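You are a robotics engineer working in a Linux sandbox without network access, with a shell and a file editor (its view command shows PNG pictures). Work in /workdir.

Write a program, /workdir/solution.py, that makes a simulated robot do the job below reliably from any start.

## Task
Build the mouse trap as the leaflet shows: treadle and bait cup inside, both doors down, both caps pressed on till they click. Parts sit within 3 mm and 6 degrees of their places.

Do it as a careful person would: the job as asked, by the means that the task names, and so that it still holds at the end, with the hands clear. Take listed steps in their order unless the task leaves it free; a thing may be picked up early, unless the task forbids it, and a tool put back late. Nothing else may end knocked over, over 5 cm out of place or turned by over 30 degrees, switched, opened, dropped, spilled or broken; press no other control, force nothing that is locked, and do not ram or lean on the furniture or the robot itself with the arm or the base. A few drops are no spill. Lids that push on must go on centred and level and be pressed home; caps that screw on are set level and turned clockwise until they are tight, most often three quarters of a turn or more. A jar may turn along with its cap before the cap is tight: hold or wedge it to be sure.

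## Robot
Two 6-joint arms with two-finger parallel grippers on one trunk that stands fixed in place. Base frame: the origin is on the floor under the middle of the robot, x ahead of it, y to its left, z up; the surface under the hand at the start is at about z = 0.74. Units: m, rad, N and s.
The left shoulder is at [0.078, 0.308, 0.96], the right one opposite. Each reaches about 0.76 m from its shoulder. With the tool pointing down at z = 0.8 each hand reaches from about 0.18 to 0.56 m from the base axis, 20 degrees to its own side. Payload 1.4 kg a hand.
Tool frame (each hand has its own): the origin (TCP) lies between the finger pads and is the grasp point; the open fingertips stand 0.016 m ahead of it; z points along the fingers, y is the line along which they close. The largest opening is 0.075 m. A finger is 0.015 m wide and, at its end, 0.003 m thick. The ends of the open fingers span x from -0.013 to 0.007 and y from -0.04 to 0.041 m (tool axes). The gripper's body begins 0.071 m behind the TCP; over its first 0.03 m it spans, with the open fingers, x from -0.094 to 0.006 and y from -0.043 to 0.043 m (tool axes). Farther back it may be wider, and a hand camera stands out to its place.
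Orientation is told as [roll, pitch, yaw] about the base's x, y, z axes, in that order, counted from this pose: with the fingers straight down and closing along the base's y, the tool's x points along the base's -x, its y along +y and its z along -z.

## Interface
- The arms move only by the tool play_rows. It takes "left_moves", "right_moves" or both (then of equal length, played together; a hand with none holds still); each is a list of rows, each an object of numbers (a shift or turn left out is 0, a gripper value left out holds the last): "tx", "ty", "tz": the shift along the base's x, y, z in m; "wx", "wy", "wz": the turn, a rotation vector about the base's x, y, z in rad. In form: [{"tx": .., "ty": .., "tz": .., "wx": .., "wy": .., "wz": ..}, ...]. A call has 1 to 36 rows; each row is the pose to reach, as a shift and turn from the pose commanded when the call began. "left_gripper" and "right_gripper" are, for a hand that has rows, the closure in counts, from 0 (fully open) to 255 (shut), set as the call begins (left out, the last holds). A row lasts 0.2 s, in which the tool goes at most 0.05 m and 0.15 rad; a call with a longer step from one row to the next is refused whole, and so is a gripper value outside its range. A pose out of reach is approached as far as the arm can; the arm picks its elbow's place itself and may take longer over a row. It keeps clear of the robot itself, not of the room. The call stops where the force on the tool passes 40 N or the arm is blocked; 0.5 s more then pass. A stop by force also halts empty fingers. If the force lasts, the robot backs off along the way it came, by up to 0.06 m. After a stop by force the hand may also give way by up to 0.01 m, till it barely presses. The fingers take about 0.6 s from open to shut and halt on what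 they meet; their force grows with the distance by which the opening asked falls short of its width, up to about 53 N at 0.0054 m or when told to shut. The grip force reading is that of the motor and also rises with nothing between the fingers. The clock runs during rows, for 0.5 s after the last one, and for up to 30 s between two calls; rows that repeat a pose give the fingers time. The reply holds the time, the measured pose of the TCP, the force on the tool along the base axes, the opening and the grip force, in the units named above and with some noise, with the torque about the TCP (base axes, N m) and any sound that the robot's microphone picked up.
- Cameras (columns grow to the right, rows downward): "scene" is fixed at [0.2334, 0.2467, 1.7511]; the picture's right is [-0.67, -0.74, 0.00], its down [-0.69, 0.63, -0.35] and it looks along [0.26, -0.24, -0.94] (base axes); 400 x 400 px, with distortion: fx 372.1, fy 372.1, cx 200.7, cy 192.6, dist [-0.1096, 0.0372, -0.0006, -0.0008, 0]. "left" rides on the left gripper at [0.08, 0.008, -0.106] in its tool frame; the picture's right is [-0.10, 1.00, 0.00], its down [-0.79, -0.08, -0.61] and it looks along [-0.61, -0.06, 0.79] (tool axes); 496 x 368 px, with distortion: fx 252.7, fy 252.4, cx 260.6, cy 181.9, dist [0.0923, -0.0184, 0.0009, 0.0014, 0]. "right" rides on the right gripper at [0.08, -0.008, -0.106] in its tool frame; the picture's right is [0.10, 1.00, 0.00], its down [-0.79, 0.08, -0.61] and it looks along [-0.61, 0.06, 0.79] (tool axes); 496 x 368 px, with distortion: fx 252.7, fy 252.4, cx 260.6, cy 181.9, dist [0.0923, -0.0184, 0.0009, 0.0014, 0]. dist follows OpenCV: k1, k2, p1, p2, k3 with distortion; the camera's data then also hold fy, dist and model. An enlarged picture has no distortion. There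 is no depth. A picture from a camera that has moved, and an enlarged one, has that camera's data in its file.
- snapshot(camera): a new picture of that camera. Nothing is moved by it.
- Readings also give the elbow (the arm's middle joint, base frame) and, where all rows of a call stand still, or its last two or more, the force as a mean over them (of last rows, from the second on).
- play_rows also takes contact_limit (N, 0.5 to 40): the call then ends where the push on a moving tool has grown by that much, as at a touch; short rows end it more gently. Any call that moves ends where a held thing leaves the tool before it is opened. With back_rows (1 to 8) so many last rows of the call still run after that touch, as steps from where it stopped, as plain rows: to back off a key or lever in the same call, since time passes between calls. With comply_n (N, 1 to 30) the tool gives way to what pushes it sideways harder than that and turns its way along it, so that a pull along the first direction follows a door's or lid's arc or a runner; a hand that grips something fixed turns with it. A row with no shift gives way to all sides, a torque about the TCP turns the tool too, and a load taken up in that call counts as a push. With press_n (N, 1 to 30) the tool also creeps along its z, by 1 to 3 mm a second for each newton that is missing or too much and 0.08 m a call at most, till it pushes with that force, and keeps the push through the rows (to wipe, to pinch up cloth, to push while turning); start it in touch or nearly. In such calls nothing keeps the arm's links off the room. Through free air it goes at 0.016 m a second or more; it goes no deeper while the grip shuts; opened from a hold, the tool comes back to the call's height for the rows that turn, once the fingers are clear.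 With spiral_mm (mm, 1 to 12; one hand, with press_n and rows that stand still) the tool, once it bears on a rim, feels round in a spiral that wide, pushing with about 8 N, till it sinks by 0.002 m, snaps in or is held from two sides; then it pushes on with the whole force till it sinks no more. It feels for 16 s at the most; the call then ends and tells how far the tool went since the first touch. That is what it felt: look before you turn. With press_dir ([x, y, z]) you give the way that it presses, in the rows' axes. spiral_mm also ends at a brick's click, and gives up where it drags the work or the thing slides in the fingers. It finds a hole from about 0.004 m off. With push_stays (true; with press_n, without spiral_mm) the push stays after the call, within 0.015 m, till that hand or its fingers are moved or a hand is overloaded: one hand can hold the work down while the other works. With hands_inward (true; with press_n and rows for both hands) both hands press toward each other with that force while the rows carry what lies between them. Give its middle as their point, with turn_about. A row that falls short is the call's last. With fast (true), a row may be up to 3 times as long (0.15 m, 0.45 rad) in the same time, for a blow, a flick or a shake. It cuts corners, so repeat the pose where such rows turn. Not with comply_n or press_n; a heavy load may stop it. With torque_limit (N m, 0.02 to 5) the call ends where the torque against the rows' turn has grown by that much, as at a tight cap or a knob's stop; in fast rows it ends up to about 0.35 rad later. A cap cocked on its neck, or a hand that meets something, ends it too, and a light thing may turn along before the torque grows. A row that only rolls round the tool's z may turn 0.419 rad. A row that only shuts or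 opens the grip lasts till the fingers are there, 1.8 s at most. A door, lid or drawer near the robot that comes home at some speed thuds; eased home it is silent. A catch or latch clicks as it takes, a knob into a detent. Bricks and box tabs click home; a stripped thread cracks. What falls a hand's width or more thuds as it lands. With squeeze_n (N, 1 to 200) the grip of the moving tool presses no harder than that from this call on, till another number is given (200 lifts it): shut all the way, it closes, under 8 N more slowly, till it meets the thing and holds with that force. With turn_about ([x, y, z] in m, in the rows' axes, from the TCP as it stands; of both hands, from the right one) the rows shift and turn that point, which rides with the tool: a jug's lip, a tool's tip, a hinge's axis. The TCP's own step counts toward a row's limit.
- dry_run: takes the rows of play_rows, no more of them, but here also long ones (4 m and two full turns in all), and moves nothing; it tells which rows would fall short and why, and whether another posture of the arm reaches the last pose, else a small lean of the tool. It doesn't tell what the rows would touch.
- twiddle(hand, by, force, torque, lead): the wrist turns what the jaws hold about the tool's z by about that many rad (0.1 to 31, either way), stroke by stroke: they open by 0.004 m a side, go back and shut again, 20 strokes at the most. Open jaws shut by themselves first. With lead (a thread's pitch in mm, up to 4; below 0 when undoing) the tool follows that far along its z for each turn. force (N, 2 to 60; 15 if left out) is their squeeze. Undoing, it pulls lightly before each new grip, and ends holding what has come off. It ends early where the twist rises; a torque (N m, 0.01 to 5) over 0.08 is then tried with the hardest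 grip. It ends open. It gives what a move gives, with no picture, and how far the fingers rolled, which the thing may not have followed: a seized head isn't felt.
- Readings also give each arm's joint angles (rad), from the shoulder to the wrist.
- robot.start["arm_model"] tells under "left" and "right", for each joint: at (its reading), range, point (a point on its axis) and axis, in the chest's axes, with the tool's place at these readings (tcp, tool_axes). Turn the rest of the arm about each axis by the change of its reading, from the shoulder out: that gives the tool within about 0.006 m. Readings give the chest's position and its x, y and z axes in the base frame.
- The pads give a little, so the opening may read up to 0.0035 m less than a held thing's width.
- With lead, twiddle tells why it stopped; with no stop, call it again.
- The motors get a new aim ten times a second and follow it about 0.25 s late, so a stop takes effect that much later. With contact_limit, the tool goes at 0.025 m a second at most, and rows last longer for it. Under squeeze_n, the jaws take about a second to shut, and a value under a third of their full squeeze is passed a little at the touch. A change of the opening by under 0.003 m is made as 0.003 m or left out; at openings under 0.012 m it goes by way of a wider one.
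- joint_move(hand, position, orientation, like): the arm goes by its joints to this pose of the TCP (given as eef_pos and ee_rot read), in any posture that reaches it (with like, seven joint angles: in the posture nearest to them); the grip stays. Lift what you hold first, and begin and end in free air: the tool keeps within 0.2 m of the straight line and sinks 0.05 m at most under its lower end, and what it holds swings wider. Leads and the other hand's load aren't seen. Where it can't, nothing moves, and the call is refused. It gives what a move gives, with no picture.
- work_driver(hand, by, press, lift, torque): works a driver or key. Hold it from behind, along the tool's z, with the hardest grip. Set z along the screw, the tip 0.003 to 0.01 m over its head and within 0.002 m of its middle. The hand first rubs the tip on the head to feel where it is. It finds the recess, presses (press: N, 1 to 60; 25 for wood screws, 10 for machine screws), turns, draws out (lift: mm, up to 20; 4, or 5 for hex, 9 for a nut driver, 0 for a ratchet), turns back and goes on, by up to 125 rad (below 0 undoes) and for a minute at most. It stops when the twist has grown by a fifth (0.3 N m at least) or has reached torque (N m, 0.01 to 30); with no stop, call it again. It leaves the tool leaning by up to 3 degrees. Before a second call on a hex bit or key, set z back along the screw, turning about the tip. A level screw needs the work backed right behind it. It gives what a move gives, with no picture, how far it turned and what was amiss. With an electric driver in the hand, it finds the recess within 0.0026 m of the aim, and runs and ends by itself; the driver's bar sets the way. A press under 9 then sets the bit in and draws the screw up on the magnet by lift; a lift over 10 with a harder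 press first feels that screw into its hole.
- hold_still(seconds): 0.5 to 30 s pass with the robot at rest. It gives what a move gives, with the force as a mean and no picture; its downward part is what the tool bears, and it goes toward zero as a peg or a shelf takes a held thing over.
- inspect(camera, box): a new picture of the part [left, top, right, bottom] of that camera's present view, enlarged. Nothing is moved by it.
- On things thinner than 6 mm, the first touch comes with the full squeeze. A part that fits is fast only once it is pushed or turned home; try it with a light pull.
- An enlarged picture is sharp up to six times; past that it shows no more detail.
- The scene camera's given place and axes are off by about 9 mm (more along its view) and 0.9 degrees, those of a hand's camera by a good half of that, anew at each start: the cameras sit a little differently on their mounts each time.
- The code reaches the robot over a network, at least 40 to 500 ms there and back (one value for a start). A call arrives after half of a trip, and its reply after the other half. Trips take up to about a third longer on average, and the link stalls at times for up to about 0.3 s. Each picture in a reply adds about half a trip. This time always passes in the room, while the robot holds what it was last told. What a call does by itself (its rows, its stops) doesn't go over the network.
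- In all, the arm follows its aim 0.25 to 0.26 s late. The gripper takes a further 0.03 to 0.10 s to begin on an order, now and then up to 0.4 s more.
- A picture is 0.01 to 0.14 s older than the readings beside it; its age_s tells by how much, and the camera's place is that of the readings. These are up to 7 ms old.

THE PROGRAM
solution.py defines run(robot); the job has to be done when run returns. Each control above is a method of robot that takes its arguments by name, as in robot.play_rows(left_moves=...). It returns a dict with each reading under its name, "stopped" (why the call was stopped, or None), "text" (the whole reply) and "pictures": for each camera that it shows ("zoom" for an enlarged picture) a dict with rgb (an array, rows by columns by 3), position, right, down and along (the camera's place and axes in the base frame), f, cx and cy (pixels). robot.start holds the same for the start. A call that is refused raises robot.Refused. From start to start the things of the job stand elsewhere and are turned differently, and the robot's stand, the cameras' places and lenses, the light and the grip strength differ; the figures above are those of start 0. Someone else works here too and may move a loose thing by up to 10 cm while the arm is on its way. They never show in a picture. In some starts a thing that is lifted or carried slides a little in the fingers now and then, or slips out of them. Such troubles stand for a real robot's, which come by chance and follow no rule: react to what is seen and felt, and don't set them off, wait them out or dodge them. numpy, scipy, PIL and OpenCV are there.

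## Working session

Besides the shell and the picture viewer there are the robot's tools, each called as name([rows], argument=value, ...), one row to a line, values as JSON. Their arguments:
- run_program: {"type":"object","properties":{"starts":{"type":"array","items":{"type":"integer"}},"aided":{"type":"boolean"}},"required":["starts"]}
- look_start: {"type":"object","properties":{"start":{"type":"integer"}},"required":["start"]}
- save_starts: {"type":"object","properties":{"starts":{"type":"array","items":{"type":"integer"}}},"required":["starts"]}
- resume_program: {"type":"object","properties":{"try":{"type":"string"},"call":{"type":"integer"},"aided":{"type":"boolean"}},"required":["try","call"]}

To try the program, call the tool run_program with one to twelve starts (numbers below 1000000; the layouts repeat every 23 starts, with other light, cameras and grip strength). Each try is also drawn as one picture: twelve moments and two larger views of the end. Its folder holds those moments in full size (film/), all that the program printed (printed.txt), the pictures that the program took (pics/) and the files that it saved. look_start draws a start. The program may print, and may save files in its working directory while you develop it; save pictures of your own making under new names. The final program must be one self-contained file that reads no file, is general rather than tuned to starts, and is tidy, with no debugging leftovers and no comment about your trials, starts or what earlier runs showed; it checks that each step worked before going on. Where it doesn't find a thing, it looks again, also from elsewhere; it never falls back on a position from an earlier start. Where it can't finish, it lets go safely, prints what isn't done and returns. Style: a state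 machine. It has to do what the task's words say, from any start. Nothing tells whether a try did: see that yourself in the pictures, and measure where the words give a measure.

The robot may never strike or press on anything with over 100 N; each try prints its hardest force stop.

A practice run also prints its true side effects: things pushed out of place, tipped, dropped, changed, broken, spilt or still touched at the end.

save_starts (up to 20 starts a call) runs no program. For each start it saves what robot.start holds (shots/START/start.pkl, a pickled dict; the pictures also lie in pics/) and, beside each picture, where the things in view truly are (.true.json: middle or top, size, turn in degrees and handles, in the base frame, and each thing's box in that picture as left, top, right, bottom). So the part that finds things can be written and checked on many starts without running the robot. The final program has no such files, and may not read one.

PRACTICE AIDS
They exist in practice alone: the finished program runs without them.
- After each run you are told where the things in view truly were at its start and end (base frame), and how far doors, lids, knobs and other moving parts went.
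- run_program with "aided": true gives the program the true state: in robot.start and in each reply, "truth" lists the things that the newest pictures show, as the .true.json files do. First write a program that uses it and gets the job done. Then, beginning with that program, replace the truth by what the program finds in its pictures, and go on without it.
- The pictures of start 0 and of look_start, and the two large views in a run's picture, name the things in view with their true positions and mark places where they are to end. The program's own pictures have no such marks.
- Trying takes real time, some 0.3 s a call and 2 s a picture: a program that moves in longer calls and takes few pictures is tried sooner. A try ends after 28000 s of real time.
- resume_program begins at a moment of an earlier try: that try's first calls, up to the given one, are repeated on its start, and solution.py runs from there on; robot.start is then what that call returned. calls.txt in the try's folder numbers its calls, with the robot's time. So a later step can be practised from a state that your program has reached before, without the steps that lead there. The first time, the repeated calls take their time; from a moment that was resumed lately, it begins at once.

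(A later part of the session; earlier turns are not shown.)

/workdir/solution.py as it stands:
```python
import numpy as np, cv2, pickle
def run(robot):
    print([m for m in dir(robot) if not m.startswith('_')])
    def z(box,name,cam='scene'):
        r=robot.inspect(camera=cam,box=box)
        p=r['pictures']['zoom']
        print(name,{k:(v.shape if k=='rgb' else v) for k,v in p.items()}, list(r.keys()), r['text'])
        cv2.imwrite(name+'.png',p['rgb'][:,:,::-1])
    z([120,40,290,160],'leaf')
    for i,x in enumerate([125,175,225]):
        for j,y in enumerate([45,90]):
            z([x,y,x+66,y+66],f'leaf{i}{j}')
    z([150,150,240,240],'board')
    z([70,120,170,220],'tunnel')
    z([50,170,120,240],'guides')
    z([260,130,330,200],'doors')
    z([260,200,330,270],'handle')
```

View /tmp/a.png

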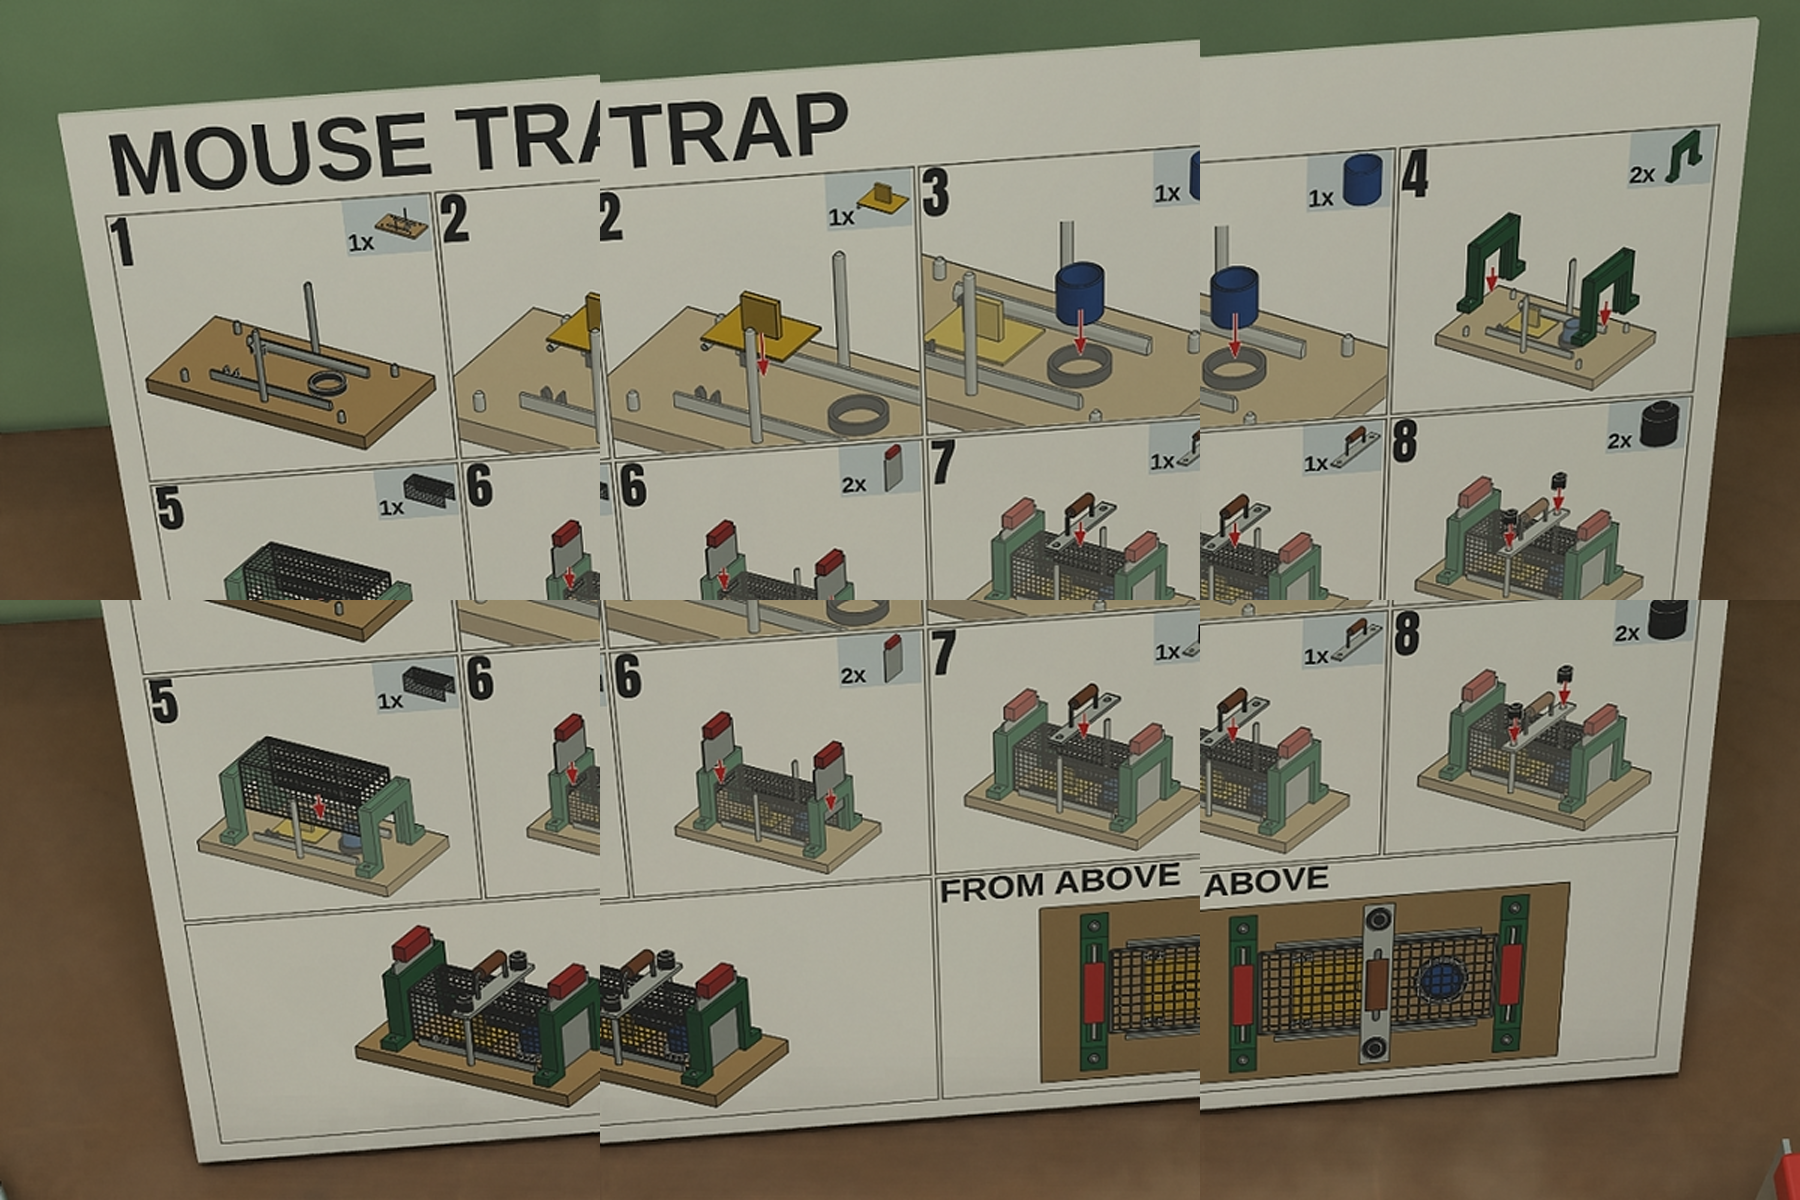

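View /tmp/b.png

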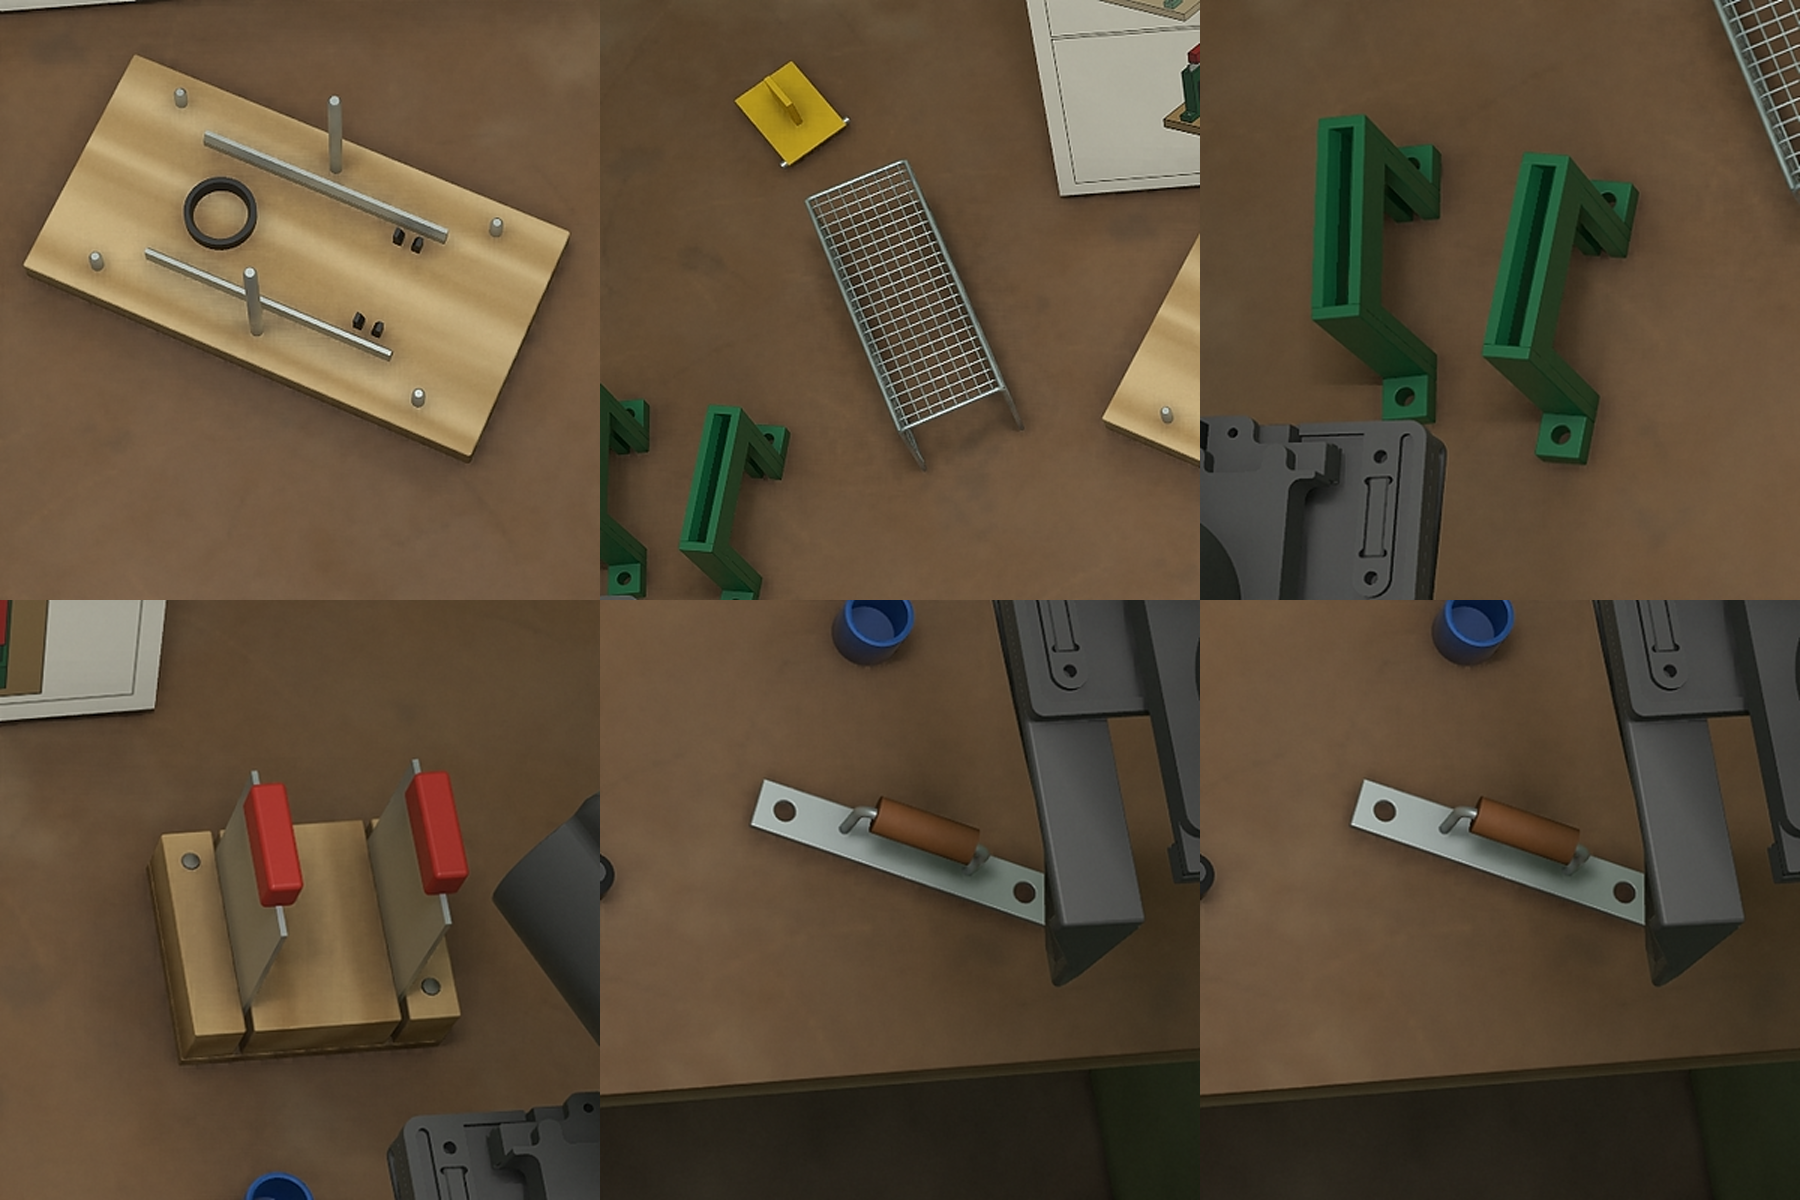

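View /workdir/runs/003_start8/film.png

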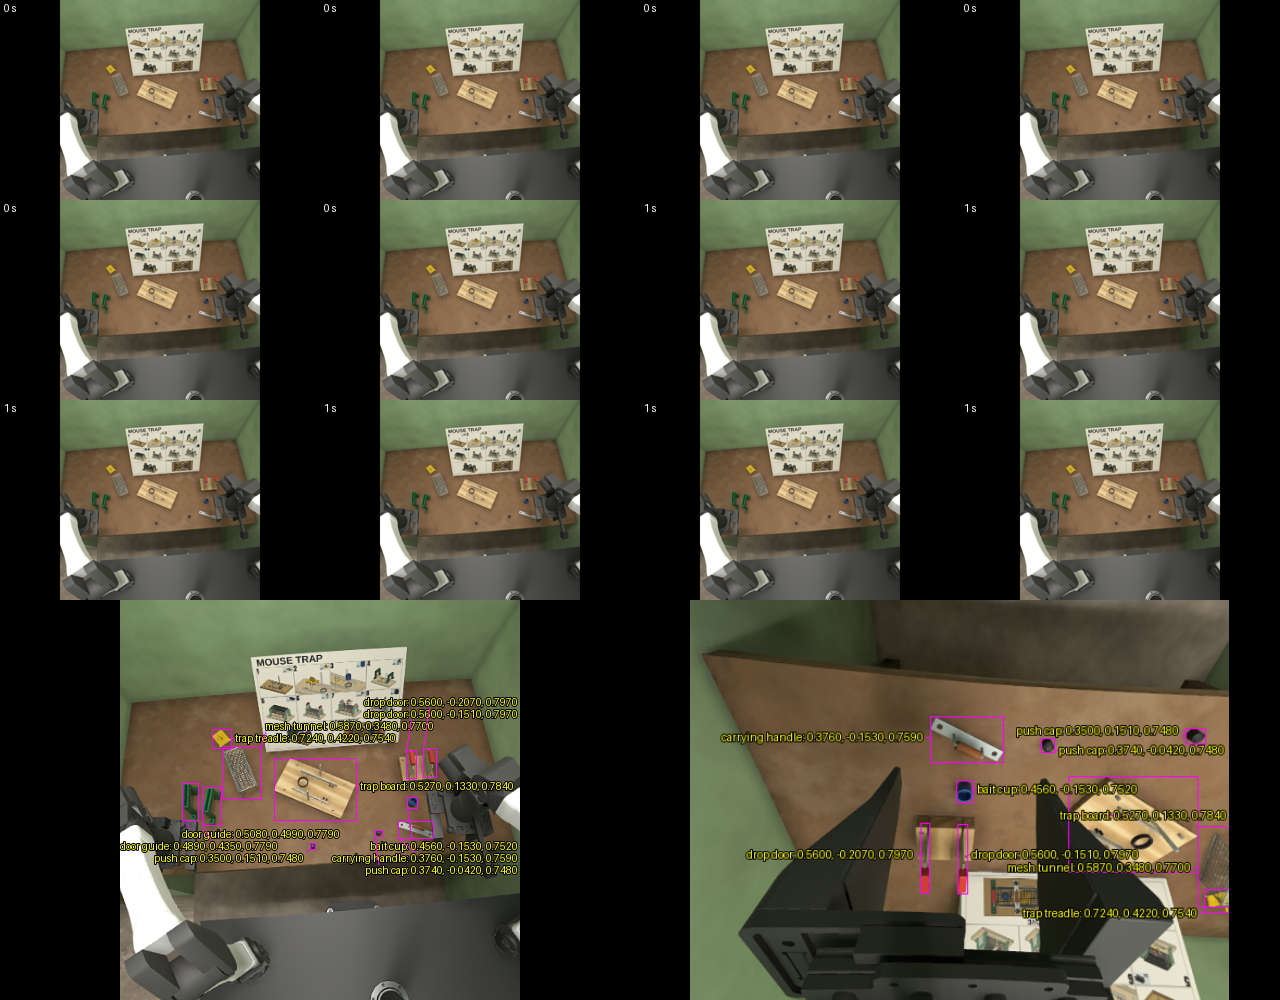

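```bash
mkdir -p /workdir/dev; cd /workdir/dev; cat > kin0.py <<'EOF'
import pickle, numpy as np
from scipy.spatial.transform import Rotation as Rot
np.set_printoptions(precision=4,suppress=True,linewidth=160)
def zero(m):
    pts=np.array(m['point']);ax=np.array(m['axis']);at=np.array(m['at'])
    tcp=np.array(m['tcp']);R=np.array(m['tool_axes']).T
    for j in [6,5,4,3,1,0]:
        a=ax[j]/np.linalg.norm(ax[j]);Q=Rot.from_rotvec(-a*at[j]).as_matrix();p=pts[j].copy()
        tcp=Q@(tcp-p)+p;R=Q@R
        for k in range(j+1,7):
            pts[k]=Q@(pts[k]-p)+p;ax[k]=Q@ax[k]
    return pts,ax,tcp,R
for s in [0,7]:
    d=pickle.load(open(f'../shots/{s}/start.pkl','rb'))
    print(d['chest position'],d['chest axes'])
    for h in ['left','right']:
        p,a,t,R=zero(d['arm_model'][h]);print(s,h);print(np.hstack([p,a]));print(t);print(R)
for s in range(23):
    d=pickle.load(open(f'../shots/{s}/start.pkl','rb'));c=d['pictures']['scene']
    print(s,d['chest position'],d['left_eef_pos'],d['right_eef_pos'],c['position'],c['f'],d['pictures']['left']['f'],d['pictures']['right']['f'],d['left_width'])
EOF
python3 kin0.py
```

```text
[0.0, -0.0, 0.9602] [[1.0, 0.0, 0.0], [0.0, 1.0, 0.0], [0.0, 0.0, 1.0]]
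0 left
[[ 0.06    0.3    -0.0409  0.      0.     -1.    ]
 [ 0.08    0.3     0.     -0.      1.0001  0.    ]
 [ 0.08    0.3     0.      0.      0.      0.    ]
 [ 0.08    0.3     0.264  -0.      1.0001  0.    ]
 [ 0.0199  0.2999  0.509  -0.      1.0001 -0.    ]
 [-0.0196  0.3     0.583  -1.0001 -0.     -0.0001]
 [ 0.0199  0.2647  0.583  -0.      1.      0.0001]]
[0.0639 0.1336 0.583 ]
[[ 1.     -0.0001  0.    ]
 [ 0.     -0.0001 -1.    ]
 [ 0.0002  1.     -0.0001]]
0 right
[[ 0.06   -0.3    -0.0409  0.      0.      1.    ]
 [ 0.08   -0.2999  0.     -0.0001  1.      0.    ]
 [ 0.08   -0.2999  0.      0.      0.      0.    ]
 [ 0.08   -0.2999  0.264  -0.0001  1.      0.    ]
 [ 0.0201 -0.3     0.509  -0.0001  1.     -0.    ]
 [-0.0194 -0.3     0.583   1.      0.      0.    ]
 [ 0.0201 -0.2647  0.583  -0.      1.     -0.0001]]
[ 0.064  -0.1338  0.583 ]
[[ 1.      0.0001 -0.    ]
 [ 0.     -0.0001  1.    ]
 [ 0.0001 -1.     -0.0001]]
[-0.0002, 0.0001, 0.9599] [[1.0, 0.0, 0.0], [0.0, 1.0, 0.0], [0.0, 0.0, 1.0]]
7 left
[[ 0.06    0.3    -0.0409  0.      0.     -1.    ]
 [ 0.08    0.2999 -0.      0.      1.      0.    ]
 [ 0.08    0.2999 -0.      0.      0.      0.    ]
 [ 0.0801  0.3     0.264   0.      1.     -0.    ]
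 [ 0.0201  0.3     0.5089  0.      1.     -0.    ]
 [-0.0195  0.3001  0.583  -1.      0.      0.0001]
 [ 0.02    0.2648  0.5829  0.0001  1.      0.0001]]
[0.0641 0.1338 0.583 ]
[[ 1.      0.0003 -0.0001]
 [-0.0001 -0.0001 -1.    ]
 [-0.0002  1.     -0.0001]]
7 right
[[ 0.06   -0.3    -0.0409  0.      0.      1.    ]
 [ 0.08   -0.3     0.      0.      1.      0.    ]
 [ 0.08   -0.3     0.      0.      0.      0.    ]
 [ 0.08   -0.3     0.264   0.      1.      0.    ]
 [ 0.0201 -0.2999  0.509   0.      1.      0.    ]
 [-0.0194 -0.3     0.5829  1.     -0.     -0.0001]
 [ 0.0201 -0.2646  0.583  -0.      1.     -0.0001]]
[ 0.064  -0.1337  0.583 ]
[[ 1.     -0.0001 -0.    ]
 [ 0.     -0.0001  1.    ]
 [-0.     -1.     -0.0001]]
0 [0.0, -0.0, 0.9602] [0.2874, 0.4205, 1.0091] [0.295, -0.158, 0.9826] [0.2334 0.2467 1.7511] 372.1 252.7 252.7 0.075
1 [0.0001, -0.0001, 0.9599] [0.2727, 0.4501, 0.9828] [0.3022, -0.1405, 0.9839] [0.2713 0.272  1.7649] 344.8 252.7 252.7 0.075
2 [0.0001, 0.0001, 0.9599] [0.2629, 0.0749, 0.984] [0.3315, -0.2132, 0.9837] [-0.0333  0.6411  1.5025] 369.7 252.7 252.7 0.075
3 [-0.0, -0.0, 0.9603] [0.2614, 0.4569, 0.9802] [0.3131, -0.1133, 0.9841] [0.2225 0.2839 1.7372] 349.3 252.7 252.7 0.0749
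4 [0.0, -0.0001, 0.96] [0.3075, 0.3726, 0.9806] [0.2945, -0.2632, 0.9836] [0.2037 0.0121 1.8001] 320.7 252.7 252.7 0.075
5 [-0.0001, -0.0001, 0.96] [0.3106, 0.1227, 0.9839] [0.2745, -0.1896, 1.0266] [-0.0196  0.712   1.3493] 415.7 252.7 252.7 0.0749
6 [0.0001, 0.0, 0.9601] [0.3154, 0.1078, 0.983] [0.3097, -0.1253, 0.9829] [0.1435 0.3726 2.019 ] 488.5 252.7 252.7 0.0751
7 [-0.0002, 0.0001, 0.9599] [0.3146, 0.3476, 0.9826] [0.2868, -0.3688, 0.9836] [0.1754 0.1218 1.7722] 352.5 252.7 252.7 0.075
8 [0.0001, 0.0002, 0.9601] [0.2707, 0.4453, 0.9833] [0.2901, -0.1649, 0.9838] [0.1415 0.146  1.7504] 360.2 252.7 252.7 0.0749
9 [0.0, 0.0001, 0.96] [0.2622, 0.4551, 0.982] [0.25, -0.1095, 1.0259] [0.2435 0.3082 1.8443] 368.2 252.7 252.7 0.075
10 [0.0001, 0.0001, 0.9601] [0.3078, 0.3006, 0.9835] [0.2763, -0.3374, 0.9833] [0.2586 0.2389 1.7152] 356.7 252.7 252.7 0.0749
11 [0.0, 0.0001, 0.9599] [0.2543, 0.4682, 0.9828] [0.2594, -0.0863, 1.0273] [0.2393 0.1908 1.862 ] 378.2 252.7 252.7 0.0751
12 [-0.0, -0.0001, 0.96] [0.2771, 0.4372, 1.0079] [0.302, -0.1425, 0.9837] [ 0.2541 -0.3576  1.6261] 405.0 252.7 252.7 0.0751
13 [0.0001, -0.0002, 0.9599] [0.2765, 0.4381, 0.9829] [0.2982, -0.1491, 0.9837] [0.2178 0.2958 1.8129] 351.4 252.7 252.7 0.075
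14 [0.0001, -0.0001, 0.9599] [0.2677, 0.4512, 1.0281] [0.293, -0.1594, 0.9828] [0.2886 0.1381 1.7906] 354.8 252.7 252.7 0.075
15 [0.0, 0.0, 0.96] [0.2974, 0.1519, 0.9838] [0.2634, -0.0752, 1.0193] [0.0897 0.7361 1.6099] 366.3 252.7 252.7 0.075
16 [-0.0, -0.0, 0.9601] [0.2966, 0.1547, 1.029] [0.2653, -0.0679, 0.9838] [0.0437 0.3593 2.0612] 488.5 252.7 252.7 0.075
17 [-0.0, 0.0, 0.9601] [0.2936, 0.4037, 0.9806] [0.3161, -0.2374, 0.9825] [0.2603 0.1317 1.7668] 345.4 252.7 252.7 0.0749
18 [0.0, -0.0001, 0.9602] [0.3151, 0.3469, 0.9817] [0.3106, -0.4558, 0.9835] [0.4797 0.2234 1.8129] 389.9 252.7 252.7 0.0749
19 [-0.0, -0.0001, 0.9598] [0.2625, 0.4561, 0.9813] [0.3133, -0.1167, 0.9839] [0.245  0.2627 1.811 ] 348.9 252.7 252.7 0.075
20 [-0.0001, -0.0001, 0.9599] [0.2756, 0.4458, 0.9836] [0.2904, -0.1644, 1.0178] [0.2056 0.2838 1.7874] 359.2 252.7 252.7 0.075
21 [-0.0001, 0.0, 0.9601] [0.2783, 0.4368, 0.9814] [0.2888, -0.1672, 0.9836] [0.2263 0.228  1.8086] 350.7 252.7 252.7 0.075
22 [0.0, -0.0, 0.9598] [0.2683, 0.4483, 0.9811] [0.2896, -0.1661, 0.9836] [0.251  0.1872 1.8343] 376.7 252.7 252.7 0.075
```

```bash
cd /workdir/dev; cat > kin.py <<'EOF'
import numpy as np
from scipy.spatial.transform import Rotation as Rot
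SIDE={'left':1.0,'right':-1.0}
DOWN=np.diag([-1.0,1.0,-1.0])
LO=np.array([-2.583,-1.536,0.035,-1.536,0.035,-2.059]);HI=np.array([3.019,2.059,3.054,1.536,3.107,2.059])
def rx(a): c,s=np.cos(a),np.sin(a);return np.array([[1,0,0],[0,c,-s],[0,s,c]])
def ry(a): c,s=np.cos(a),np.sin(a);return np.array([[c,0,s],[0,1,0],[-s,0,c]])
def rz(a): c,s=np.cos(a),np.sin(a);return np.array([[c,-s,0],[s,c,0],[0,0,1]])
def pose(R=np.eye(3),p=(0,0,0)):
    T=np.eye(4);T[:3,:3]=R;T[:3,3]=p;return T
def inv(T): return pose(T[:3,:3].T,-T[:3,:3].T@T[:3,3])
def tool(p,yaw=0,lean=0): return pose(rz(yaw)@ry(-lean)@DOWN,p)
def fk(h,q):
    s=SIDE[h]
    T=pose(rz(-s*q[0]),(0.06,0.3*s,0.96))@pose(ry(q[1]),(0.02,0,0))@pose(ry(q[2]),(0,0,0.264))@pose(ry(q[3]),(-0.06,0,0.245))
    T=T@pose(rx(-s*(q[4]-np.pi/2)),(0,0,0.074))@pose(rz(-s*q[5]))@pose(p=(0.044,0,0.1663))
    return T
def ik(h,T):
    s=SIDE[h];R=T[:3,:3]
    w=T[:3,3]-R@[0.044,0,0.1663]-[0.06,0.3*s,0.96]
    a=np.arctan2(w[1],w[0]);Q=rz(-a)@R;z=Q[:,2]
    b=np.arcsin(np.clip(-z[1],-1,1));pit=np.arctan2(z[0],z[2])%(2*np.pi)
    M=rx(-b)@ry(-pit)@Q;roll=np.arctan2(M[1,0],M[0,0])
    u=np.hypot(w[0],w[1])-0.02-0.074*np.sin(pit);v=w[2]-0.074*np.cos(pit)
    L1,L2=0.264,np.hypot(0.06,0.245);d=np.hypot(u,v)
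    c=(d*d-L1*L1-L2*L2)/(2*L1*L2)
    if abs(c)>1: return None
    e=np.arccos(c);q1=np.arctan2(u,v)-np.arctan2(L2*np.sin(e),L1+L2*c);q2=e+np.arctan2(0.06,0.245)
    return np.array([-s*a,q1,q2,pit-q1-q2,np.pi/2-s*b,-s*roll])
def rpy(T): return Rot.from_matrix(T[:3,:3]@DOWN).as_euler('xyz')
def read_pose(r,h): return pose(Rot.from_euler('xyz',r[h+'_ee_rot']).as_matrix()@DOWN,r[h+'_eef_pos'])
def read_q(r,h): return np.delete(np.array(r[h+'_joint angles']),2)
EOF
python3 -c "
from kin import *
import pickle
np.set_printoptions(precision=4,suppress=True)
for s in [0,5,7]:
  d=pickle.load(open(f'../shots/{s}/start.pkl','rb'))
  for h in SIDE:
    q=read_q(d,h);T=fk(h,q);print(T[:3,3],d[h+'_eef_pos'],rpy(T),d[h+'_ee_rot'],ik(h,T)-q)
"
cat > exp1.py <<'EOF'
import time,pickle,cv2
LOG=[]
def run(robot):
    def call(name,**k):
        t=time.time();r=getattr(robot,name)(**k)
        print('>>',name,round(time.time()-t,2),list(r.get('pictures',{})),r.get('time'),r['stopped'])
        LOG.append((name,k,r));return r
    def jm(h,T):
        return call('joint_move',hand=h,position=T[:3,3].tolist(),orientation=rpy(T).tolist())
    r=jm('left',tool((0.42,0.17,0.90),-0.5,0.1));print(r['text'])
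    r=call('snapshot',camera='left');print(r['text'],r.keys());print(r['truth'])
    r=call('inspect',camera='left',box=[124,0,372,184]);print(r['text'],r.keys(),r['pictures']['zoom']['rgb'].shape)
    r=call('inspect',camera='left',box=[124,0,224,300]);print(r['text'],r.keys(),r['pictures']['zoom']['rgb'].shape)
    r=call('play_rows',left_moves=[{'tz':0.005}]);print(r['text'],r.keys())
    r=call('dry_run',left_moves=[{'tx':0.3}]);print(r['text'],r.keys())
    r=call('hold_still',seconds=0.5);print(r['text'],r.keys())
    for k in range(12):
        r=call('play_rows',left_moves=[{'tx':0.001 if k<6 else -0.001}]*2);print(r['left_eef_pos'],r['left_ee_rot'],r['left_ft_force'],r['left_joint angles'])
    pickle.dump(LOG,open('log.pkl','wb'))
EOF
cat kin.py exp1.py > ../solution.py
```

```text
[0.2877 0.4209 1.0091] [0.2874, 0.4205, 1.0091] [ 0.0107 -0.0015  0.004 ] [0.011, 0.0, 0.003] [ 0. -0. -0.  0.  0.  0.]
[ 0.2947 -0.1581  0.9821] [0.295, -0.158, 0.9826] [ 0.0055 -0.0024  0.001 ] [0.005, -0.004, 0.001] [ 0. -0. -0.  0.  0.  0.]
[0.3104 0.1225 0.984 ] [0.3106, 0.1227, 0.9839] [-0.0051 -0.0011 -0.003 ] [-0.005, 0.0, -0.002] [ 0. -0.  0.  0.  0.  0.]
[ 0.2745 -0.1896  1.0266] [0.2745, -0.1896, 1.0266] [0.0011 0.002  0.003 ] [0.002, 0.002, 0.001] [-0. -0. -0.  0.  0. -0.]
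[0.3149 0.3479 0.9828] [0.3146, 0.3476, 0.9826] [0.0089 0.0028 0.002 ] [0.007, 0.005, 0.002] [ 0.  0.  0. -0.  0.  0.]
[ 0.2872 -0.369   0.9836] [0.2868, -0.3688, 0.9836] [0.0023 0.0019 0.001 ] [0.002, 0.004, 0.001] [ 0. -0.  0.  0.  0.  0.]
```

run_program(starts=[0], aided=true)

```text
start 0: the program ran to its end; ended at 17 s after 19 calls; force stops 0; side effects: none; picture: runs/004_start0/film.png
truly, at the start (base frame, m): trap board middle [0.526, 0.098, 0.784], turned -89.0 degrees; trap treadle middle [0.38, 0.027, 0.754], turned 2.0 degrees; bait cup middle [0.473, -0.074, 0.752], turned -75.0 degrees; mesh tunnel middle [0.565, 0.332, 0.77], turned -70.0 degrees; carrying handle middle [0.429, -0.288, 0.759], turned -121.0 degrees; door guide middle [0.406, 0.372, 0.779], turned -74.0 degrees; drop door middle [0.56, -0.201, 0.797], turned -90.0 degrees; door guide middle [0.43, 0.273, 0.779], turned -104.0 degrees; drop door middle [0.56, -0.257, 0.797], turned -90.0 degrees; push cap middle [0.522, -0.134, 0.748], turned 14.0 degrees; push cap middle [0.564, -0.081, 0.748], turned 81.0 degrees
truly, at the end (base frame, m): trap board middle [0.526, 0.098, 0.784], turned -89.0 degrees; trap treadle middle [0.38, 0.027, 0.754], turned 2.0 degrees; bait cup middle [0.473, -0.074, 0.752], turned -75.0 degrees; mesh tunnel middle [0.565, 0.332, 0.77], turned -70.0 degrees; carrying handle middle [0.429, -0.288, 0.759], turned -121.0 degrees; door guide middle [0.406, 0.372, 0.779], turned -74.0 degrees; drop door middle [0.56, -0.201, 0.797], turned -90.0 degrees; door guide middle [0.43, 0.273, 0.779], turned -104.0 degrees; drop door middle [0.56, -0.257, 0.797], turned -90.0 degrees; push cap middle [0.522, -0.134, 0.748],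 turned 14.0 degrees; push cap middle [0.564, -0.081, 0.748], turned 81.0 degrees; mouse trap leaflet middle [0.731, 0.099, 0.873], turned -91.0 degrees
_force: [0.3, 1.0, 0.4]
right_mean force: [0.13, 0.25, 0.16]
right_wrist_torque: [0.04, 0.01, 0.02]
right_width: 0.075
right_finger_force: 0.0
right_joint angles: [0.469, 0.15, 0.0, 1.655, 1.332, 1.567, 0.468]
right_elbow: [0.113, -0.2731, 1.221]
chest position: [0.0, -0.0, 0.9602]
chest axes: [[1.0, 0.0, 0.0], [0.0, 1.0, 0.0], [0.0, 0.0, 1.0]] dict_keys(['stopped', 'text', 'time', 'left_eef_pos', 'left_ee_rot', 'left_ft_force', 'left_mean force', 'left_wrist_torque', 'left_width', 'left_finger_force', 'left_joint angles', 'left_elbow', 'right_eef_pos', 'right_ee_rot', 'right_ft_force', 'right_mean force', 'right_wrist_torque', 'right_width', 'right_finger_force', 'right_joint angles', 'right_elbow', 'chest position', 'chest axes', 'truth', 'pictures'])
>> play_rows 0.76 [] 5.1 None
[0.4214, 0.1702, 0.9048] [0.002, -0.103, -0.503] [-0.1, 0.2, -0.3] [0.356, 0.531, 0.0, 1.436, 1.072, 1.557, -0.145]
>> play_rows 0.94 [] 6.1 None
[0.4225, 0.1701, 0.9052] [0.002, -0.103, -0.501] [-0.6, 0.9, -0.6] [0.354, 0.534, 0.0, 1.429, 1.075, 1.557, -0.145]
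>> play_rows 0.76 [] 7.2 None
[0.4229, 0.1699, 0.9055] [0.002, -0.103, -0.501] [-1.1, 0.1, -0.2] [0.354, 0.536, 0.0, 1.426, 1.077, 1.557, -0.145]
>> play_rows 0.42 [] 8.2 None
[0.4246, 0.17, 0.9055] [0.002, -0.103, -0.499] [0.3, -1.2, 0.8] [0.354, 0.543, 0.0, 1.415, 1.08, 1.557, -0.145]
>> play_rows 0.39 [] 9.3 None
[0.425, 0.1699, 0.9059] [0.002, -0.103, -0.499] [-0.2, -0.3, 0.5] [0.354, 0.545, 0.0, 1.412, 1.082, 1.557, -0.145]
>> play_rows 0.38 [] 10.3 None
[0.4261, 0.1698, 0.9053] [0.002, -0.101, -0.499] [0.5, -0.3, -0.7] [0.353, 0.55, 0.0, 1.405, 1.086, 1.557, -0.145]
>> play_rows 0.71 [] 11.4 None
[0.4261, 0.1699, 0.9052] [0.002, -0.101, -0.499] [0.5, -0.1, -0.5] [0.353, 0.55, 0.0, 1.405, 1.086, 1.557, -0.145]
>> play_rows 0.64 [] 12.4 None
[0.4235, 0.1702, 0.9042] [0.0, -0.098, -0.501] [2.2, 0.4, 0.2] [0.354, 0.545, 0.0, 1.417, 1.082, 1.557, -0.147]
>> play_rows 0.62 [] 13.4 None
[0.4233, 0.1705, 0.9047] [0.002, -0.098, -0.499] [0.9, -0.2, 1.0] [0.353, 0.543, 0.0, 1.419, 1.082, 1.557, -0.145]
>> play_rows 0.64 [] 14.5 None
[0.4227, 0.1703, 0.9048] [0.002, -0.1, -0.501] [1.3, 0.1, -0.1] [0.354, 0.539, 0.0, 1.424, 1.08, 1.557, -0.145]
>> play_rows 0.62 [] 15.5 None
[0.4205, 0.1705, 0.9043] [0.0, -0.097, -0.501] [1.1, 0.3, -0.9] [0.356, 0.532, 0.0, 1.436, 1.077, 1.557, -0.145]
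>> play_rows 0.81 [] 16.6 None
[0.4196, 0.1702, 0.9047] [0.0, -0.098, -0.503] [1.8, -0.4, 0.7] [0.356, 0.531, 0.0, 1.44, 1.075, 1.557, -0.145]
```

```bash
cd /workdir; cat $(ls -d runs/* | tail -1)/printed.txt | cut -c1-700
```

```text
>> joint_move 0.62 [] 1.3 None
time: 1.3
left_eef_pos: [0.421, 0.1706, 0.9009]
left_ee_rot: [0.002, -0.101, -0.503]
left_ft_force: [-2.2, 0.9, -0.7]
left_wrist_torque: [0.01, -0.02, -0.02]
left_width: 0.075
left_finger_force: 0.1
left_joint angles: [0.354, 0.531, 0.0, 1.452, 1.058, 1.559, -0.147]
left_elbow: [0.2041, 0.2459, 1.1881]
right_eef_pos: [0.295, -0.1582, 0.9826]
right_ee_rot: [0.007, -0.003, 0.0]
right_ft_force: [-0.5, -0.4, 0.2]
right_wrist_torque: [-0.01, 0.04, 0.02]
right_width: 0.075
right_finger_force: 0.2
right_joint angles: [0.469, 0.148, 0.0, 1.655, 1.332, 1.567, 0.468]
right_elbow: [0.113, -0.2731, 1.221]
chest position: [0.0, -0.0, 0.9602]
chest axes: [[1.0, -0.0001, 0.0], [0.0001, 1.0, 0.0], [0.0, 0.0, 1.0]]
>> snapshot 0.64 ['left'] None None
taken dict_keys(['stopped', 'text', 'taken', 'truth', 'pictures'])
[{'name': 'trap board', 'centre': [0.526, 0.098, 0.784], 'size': [0.22, 0.116, 0.088], 'yaw': -89.0, 'tilt': 0, 'foot_top_z': [0.74, 0.827]}, {'name': 'trap treadle', 'centre': [0.38, 0.027, 0.754], 'size': [0.052, 0.044, 0.028], 'yaw': 2.0, 'tilt': 0, 'foot_top_z': [0.74, 0.768]}, {'name': 'bait cup', 'centre': [0.473, -0.074, 0.752], 'size': [0.024, 0.024, 0.024], 'yaw': -75.0, 'tilt': 0, 'foot_top_z': [0.74, 0.764]}, {'name': 'mesh tunnel', 'centre': [0.565, 0.332, 0.77], 'size': [0.14, 0.056, 0.06], 'yaw': -70.0, 'tilt': 0, 'foot_top_z': [0.74, 0.8]}, {'name': 'carrying handle', 'centre': [0.429, -0.288, 0.759], 'size': [0.018, 0.106, 0.039], 'yaw': -121.0, 'tilt': 0, 'foot_top_z': [0.74
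>> inspect 0.56 ['zoom'] None None
2.04 times; it has an f, cx and cy of its own dict_keys(['stopped', 'text', '2.04 times; it has an f, cx and cy of its own', 'truth', 'pictures']) (369, 496, 3)
>> inspect 0.53 ['zoom'] None None
1.27 times; it has an f, cx and cy of its own dict_keys(['stopped', 'text', '1.27 times; it has an f, cx and cy of its own', 'truth', 'pictures']) (369, 496, 3)
>> play_rows 0.7 [] 2.8 None
time: 2.8
left_eef_pos: [0.4203, 0.1709, 0.904]
left_ee_rot: [0.002, -0.099, -0.503]
left_ft_force: [-1.1, 0.2, -0.9]
left_wrist_torque: [0.03, -0.03, 0.01]
left_width: 0.075
left_finger_force: 0.0
left_joint angles: [0.356, 0.531, 0.0, 1.442, 1.072, 1.557, -0.147]
left_elbow: [0.204, 0.247, 1.188]
right_eef_pos: [0.295, -0.1579, 0.9826]
right_ee_rot: [0.007, -0.003, 0.002]
right_ft_force: [-0.7, 0.5, 0.2]
right_wrist_torque: [0.02, -0.01, 0.04]
right_width: 0.075
right_finger_force: 0.1
right_joint angles: [0.469, 0.15, 0.0, 1.655, 1.332, 1.567, 0.468]
right_elbow: [0.113, -0.2731, 1.221]
left joints allow a turn about the tool's z of: [1.92, -2.269]
chest position: [0.0, -0.0, 0.9602]
chest axes: [[1.0, 0.0, 0.0], [0.0, 1.0, 0.0], [0.0, 0.0, 1.0]] dict_keys(['stopped', 'text', 'time', 'left_eef_pos', 'left_ee_rot', 'left_ft_force', 'left_wrist_torque', 'left_width', 'left_finger_force', 'left_joint angles', 'left_elbow', 'right_eef_pos', 'right_ee_rot', 'right_ft_force', 'right_wrist_torque', 'right_width', 'right_finger_force', 'right_joint angles', 'right_elbow', "left joints allow a turn about the tool's z of", 'chest position', 'chest axes', 'truth', 'pictures'])
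>> dry_run 0.24 [] None None
left hand would fall short: row 1 (row 1: joint 4 at its end (1 is at the shoulder); short by 0.198 m and 0.0 rad; no clear posture reaches the last pose from here) dict_keys(['stopped', 'text', 'left hand would fall short', 'truth', 'pictures'])
>> hold_still 0.86 [] 4.0 None
time: 4.0
left_eef_pos: [0.4203, 0.1708, 0.9039]
left_ee_rot: [0.002, -0.099, -0.503]
left_ft_force: [-0.6, 0.6, -0.2]
left_mean force: [0.04, -0.17, -0.36]
left_wrist_torque: [-0.03, 0.01, -0.01]
left_width: 0.075
left_finger_force: 0.1
left_joint angles: [0.356, 0.531, 0.0, 1.442, 1.07, 1.557, -0.145]
left_elbow: [0.204, 0.247, 1.188]
right_eef_pos: [0.295, -0.1579, 0.9826]
right_ee_rot: [0.007, -0.003, 0.002]
right_ft_force: [0.3, 1.0, 0.4]
right_mean force: [0.13, 0.25, 0.16]
right_wrist_torque: [0.04, 0.01, 0.02]
right_width: 0.075
right_finger_force: 0.0
right_joint angles: [0.469, 0.15, 0.0, 1.655, 1.332, 1.567, 0.468]
right_elbow: [0.113, -0.2731, 1.221]
chest position: [0.0, -0.0, 0.9602]
chest axes: [[1.0, 0.0, 0.0], [0.0, 1.0, 0.0], [0.0, 0.0, 1.0]] dict_keys(['stopped', 'text', 'time', 'left_eef_pos', 'left_ee_rot', 'left_ft_force', 'left_mean force', 'left_wrist_torque', 'left_width', 'left_finger_force', 'left_joint angles', 'left_elbow', 'right_eef_pos', 'right_ee_rot', 'right_ft_force', 'right_mean force', 'right_wrist_torque', 'right_width', 'right_finger_force', 'right_joint angles', 'right_elbow', 'chest position', 'chest axes', 'truth', 'pictures'])
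>> play_rows 0.76 [] 5.1 None
[0.4214, 0.1702, 0.9048] [0.002, -0.103, -0.503] [-0.1, 0.2, -0.3] [0.356, 0.531, 0.0, 1.436, 1.072, 1.557, -0.145]
>> play_rows 0.94 [] 6.1 None
[0.4225, 0.1701, 0.9052] [0.002, -0.103, -0.501] [-0.6, 0.9, -0.6] [0.354, 0.534, 0.0, 1.429, 1.075, 1.557, -0.145]
>> play_rows 0.76 [] 7.2 None
[0.4229, 0.1699, 0.9055] [0.002, -0.103, -0.501] [-1.1, 0.1, -0.2] [0.354, 0.536, 0.0, 1.426, 1.077, 1.557, -0.145]
>> play_rows 0.42 [] 8.2 None
[0.4246, 0.17, 0.9055] [0.002, -0.103, -0.499] [0.3, -1.2, 0.8] [0.354, 0.543, 0.0, 1.415, 1.08, 1.557, -0.145]
>> play_rows 0.39 [] 9.3 None
[0.425, 0.1699, 0.9059] [0.002, -0.103, -0.499] [-0.2, -0.3, 0.5] [0.354, 0.545, 0.0, 1.412, 1.082, 1.557, -0.145]
>> play_rows 0.38 [] 10.3 None
[0.4261, 0.1698, 0.9053] [0.002, -0.101, -0.499] [0.5, -0.3, -0.7] [0.353, 0.55, 0.0, 1.405, 1.086, 1.557, -0.145]
>> play_rows 0.71 [] 11.4 None
[0.4261, 0.1699, 0.9052] [0.002, -0.101, -0.499] [0.5, -0.1, -0.5] [0.353, 0.55, 0.0, 1.405, 1.086, 1.557, -0.145]
>> play_rows 0.64 [] 12.4 None
[0.4235, 0.1702, 0.9042] [0.0, -0.098, -0.501] [2.2, 0.4, 0.2] [0.354, 0.545, 0.0, 1.417, 1.082, 1.557, -0.147]
>> play_rows 0.62 [] 13.4 None
[0.4233, 0.1705, 0.9047] [0.002, -0.098, -0.499] [0.9, -0.2, 1.0] [0.353, 0.543, 0.0, 1.419, 1.082, 1.557, -0.145]
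>> play_rows 0.64 [] 14.5 None
[0.4227, 0.1703, 0.9048] [0.002, -0.1, -0.501] [1.3, 0.1, -0.1] [0.354, 0.539, 0.0, 1.424, 1.08, 1.557, -0.145]
>> play_rows 0.62 [] 15.5 None
[0.4205, 0.1705, 0.9043] [0.0, -0.097, -0.501] [1.1, 0.3, -0.9] [0.356, 0.532, 0.0, 1.436, 1.077, 1.557, -0.145]
>> play_rows 0.81 [] 16.6 None
[0.4196, 0.1702, 0.9047] [0.0, -0.098, -0.503] [1.8, -0.4, 0.7] [0.356, 0.531, 0.0, 1.44, 1.075, 1.557, -0.145]
```

```bash
cd /workdir/runs/004_start0; ls pics; python3 -c "
import cv2,numpy as np
cv2.imwrite('/tmp/a.png',np.hstack([cv2.imread('pics/001_left.png'),cv2.imread('pics/002_zoom.png')[:368],cv2.resize(cv2.imread('film/11_17s.png') if 0 else cv2.imread('film/'+sorted(__import__('os').listdir('film'))[-1]),(368,368))]))"; cat pics/002_zoom.json
```

```text
000_left.json
000_left.png
000_right.json
000_right.png
000_scene.json
000_scene.png
002_left.json
002_left.png
003_zoom.json
003_zoom.png
004_zoom.json
004_zoom.png[ WARN:0@0.015] global loadsave.cpp:275 findDecoder imread_('pics/001_left.png'): can't open/read file: check file path/integrity
[ WARN:0@0.015] global loadsave.cpp:275 findDecoder imread_('pics/002_zoom.png'): can't open/read file: check file path/integrity
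Traceback (most recent call last):
  File "<string>", line 3, in <module>
    cv2.imwrite('/tmp/a.png',np.hstack([cv2.imread('pics/001_left.png'),cv2.imread('pics/002_zoom.png')[:368],cv2.resize(cv2.imread('film/11_17s.png') if 0 else cv2.imread('film/'+sorted(__import__('os').listdir('film'))[-1]),(368,368))]))
                                                                        ~~~~~~~~~~~~~~~~~~~~~~~~~~~~~~~^^^^^^
TypeError: 'NoneType' object is not subscriptable
cat: pics/002_zoom.json: No such file or directory
```

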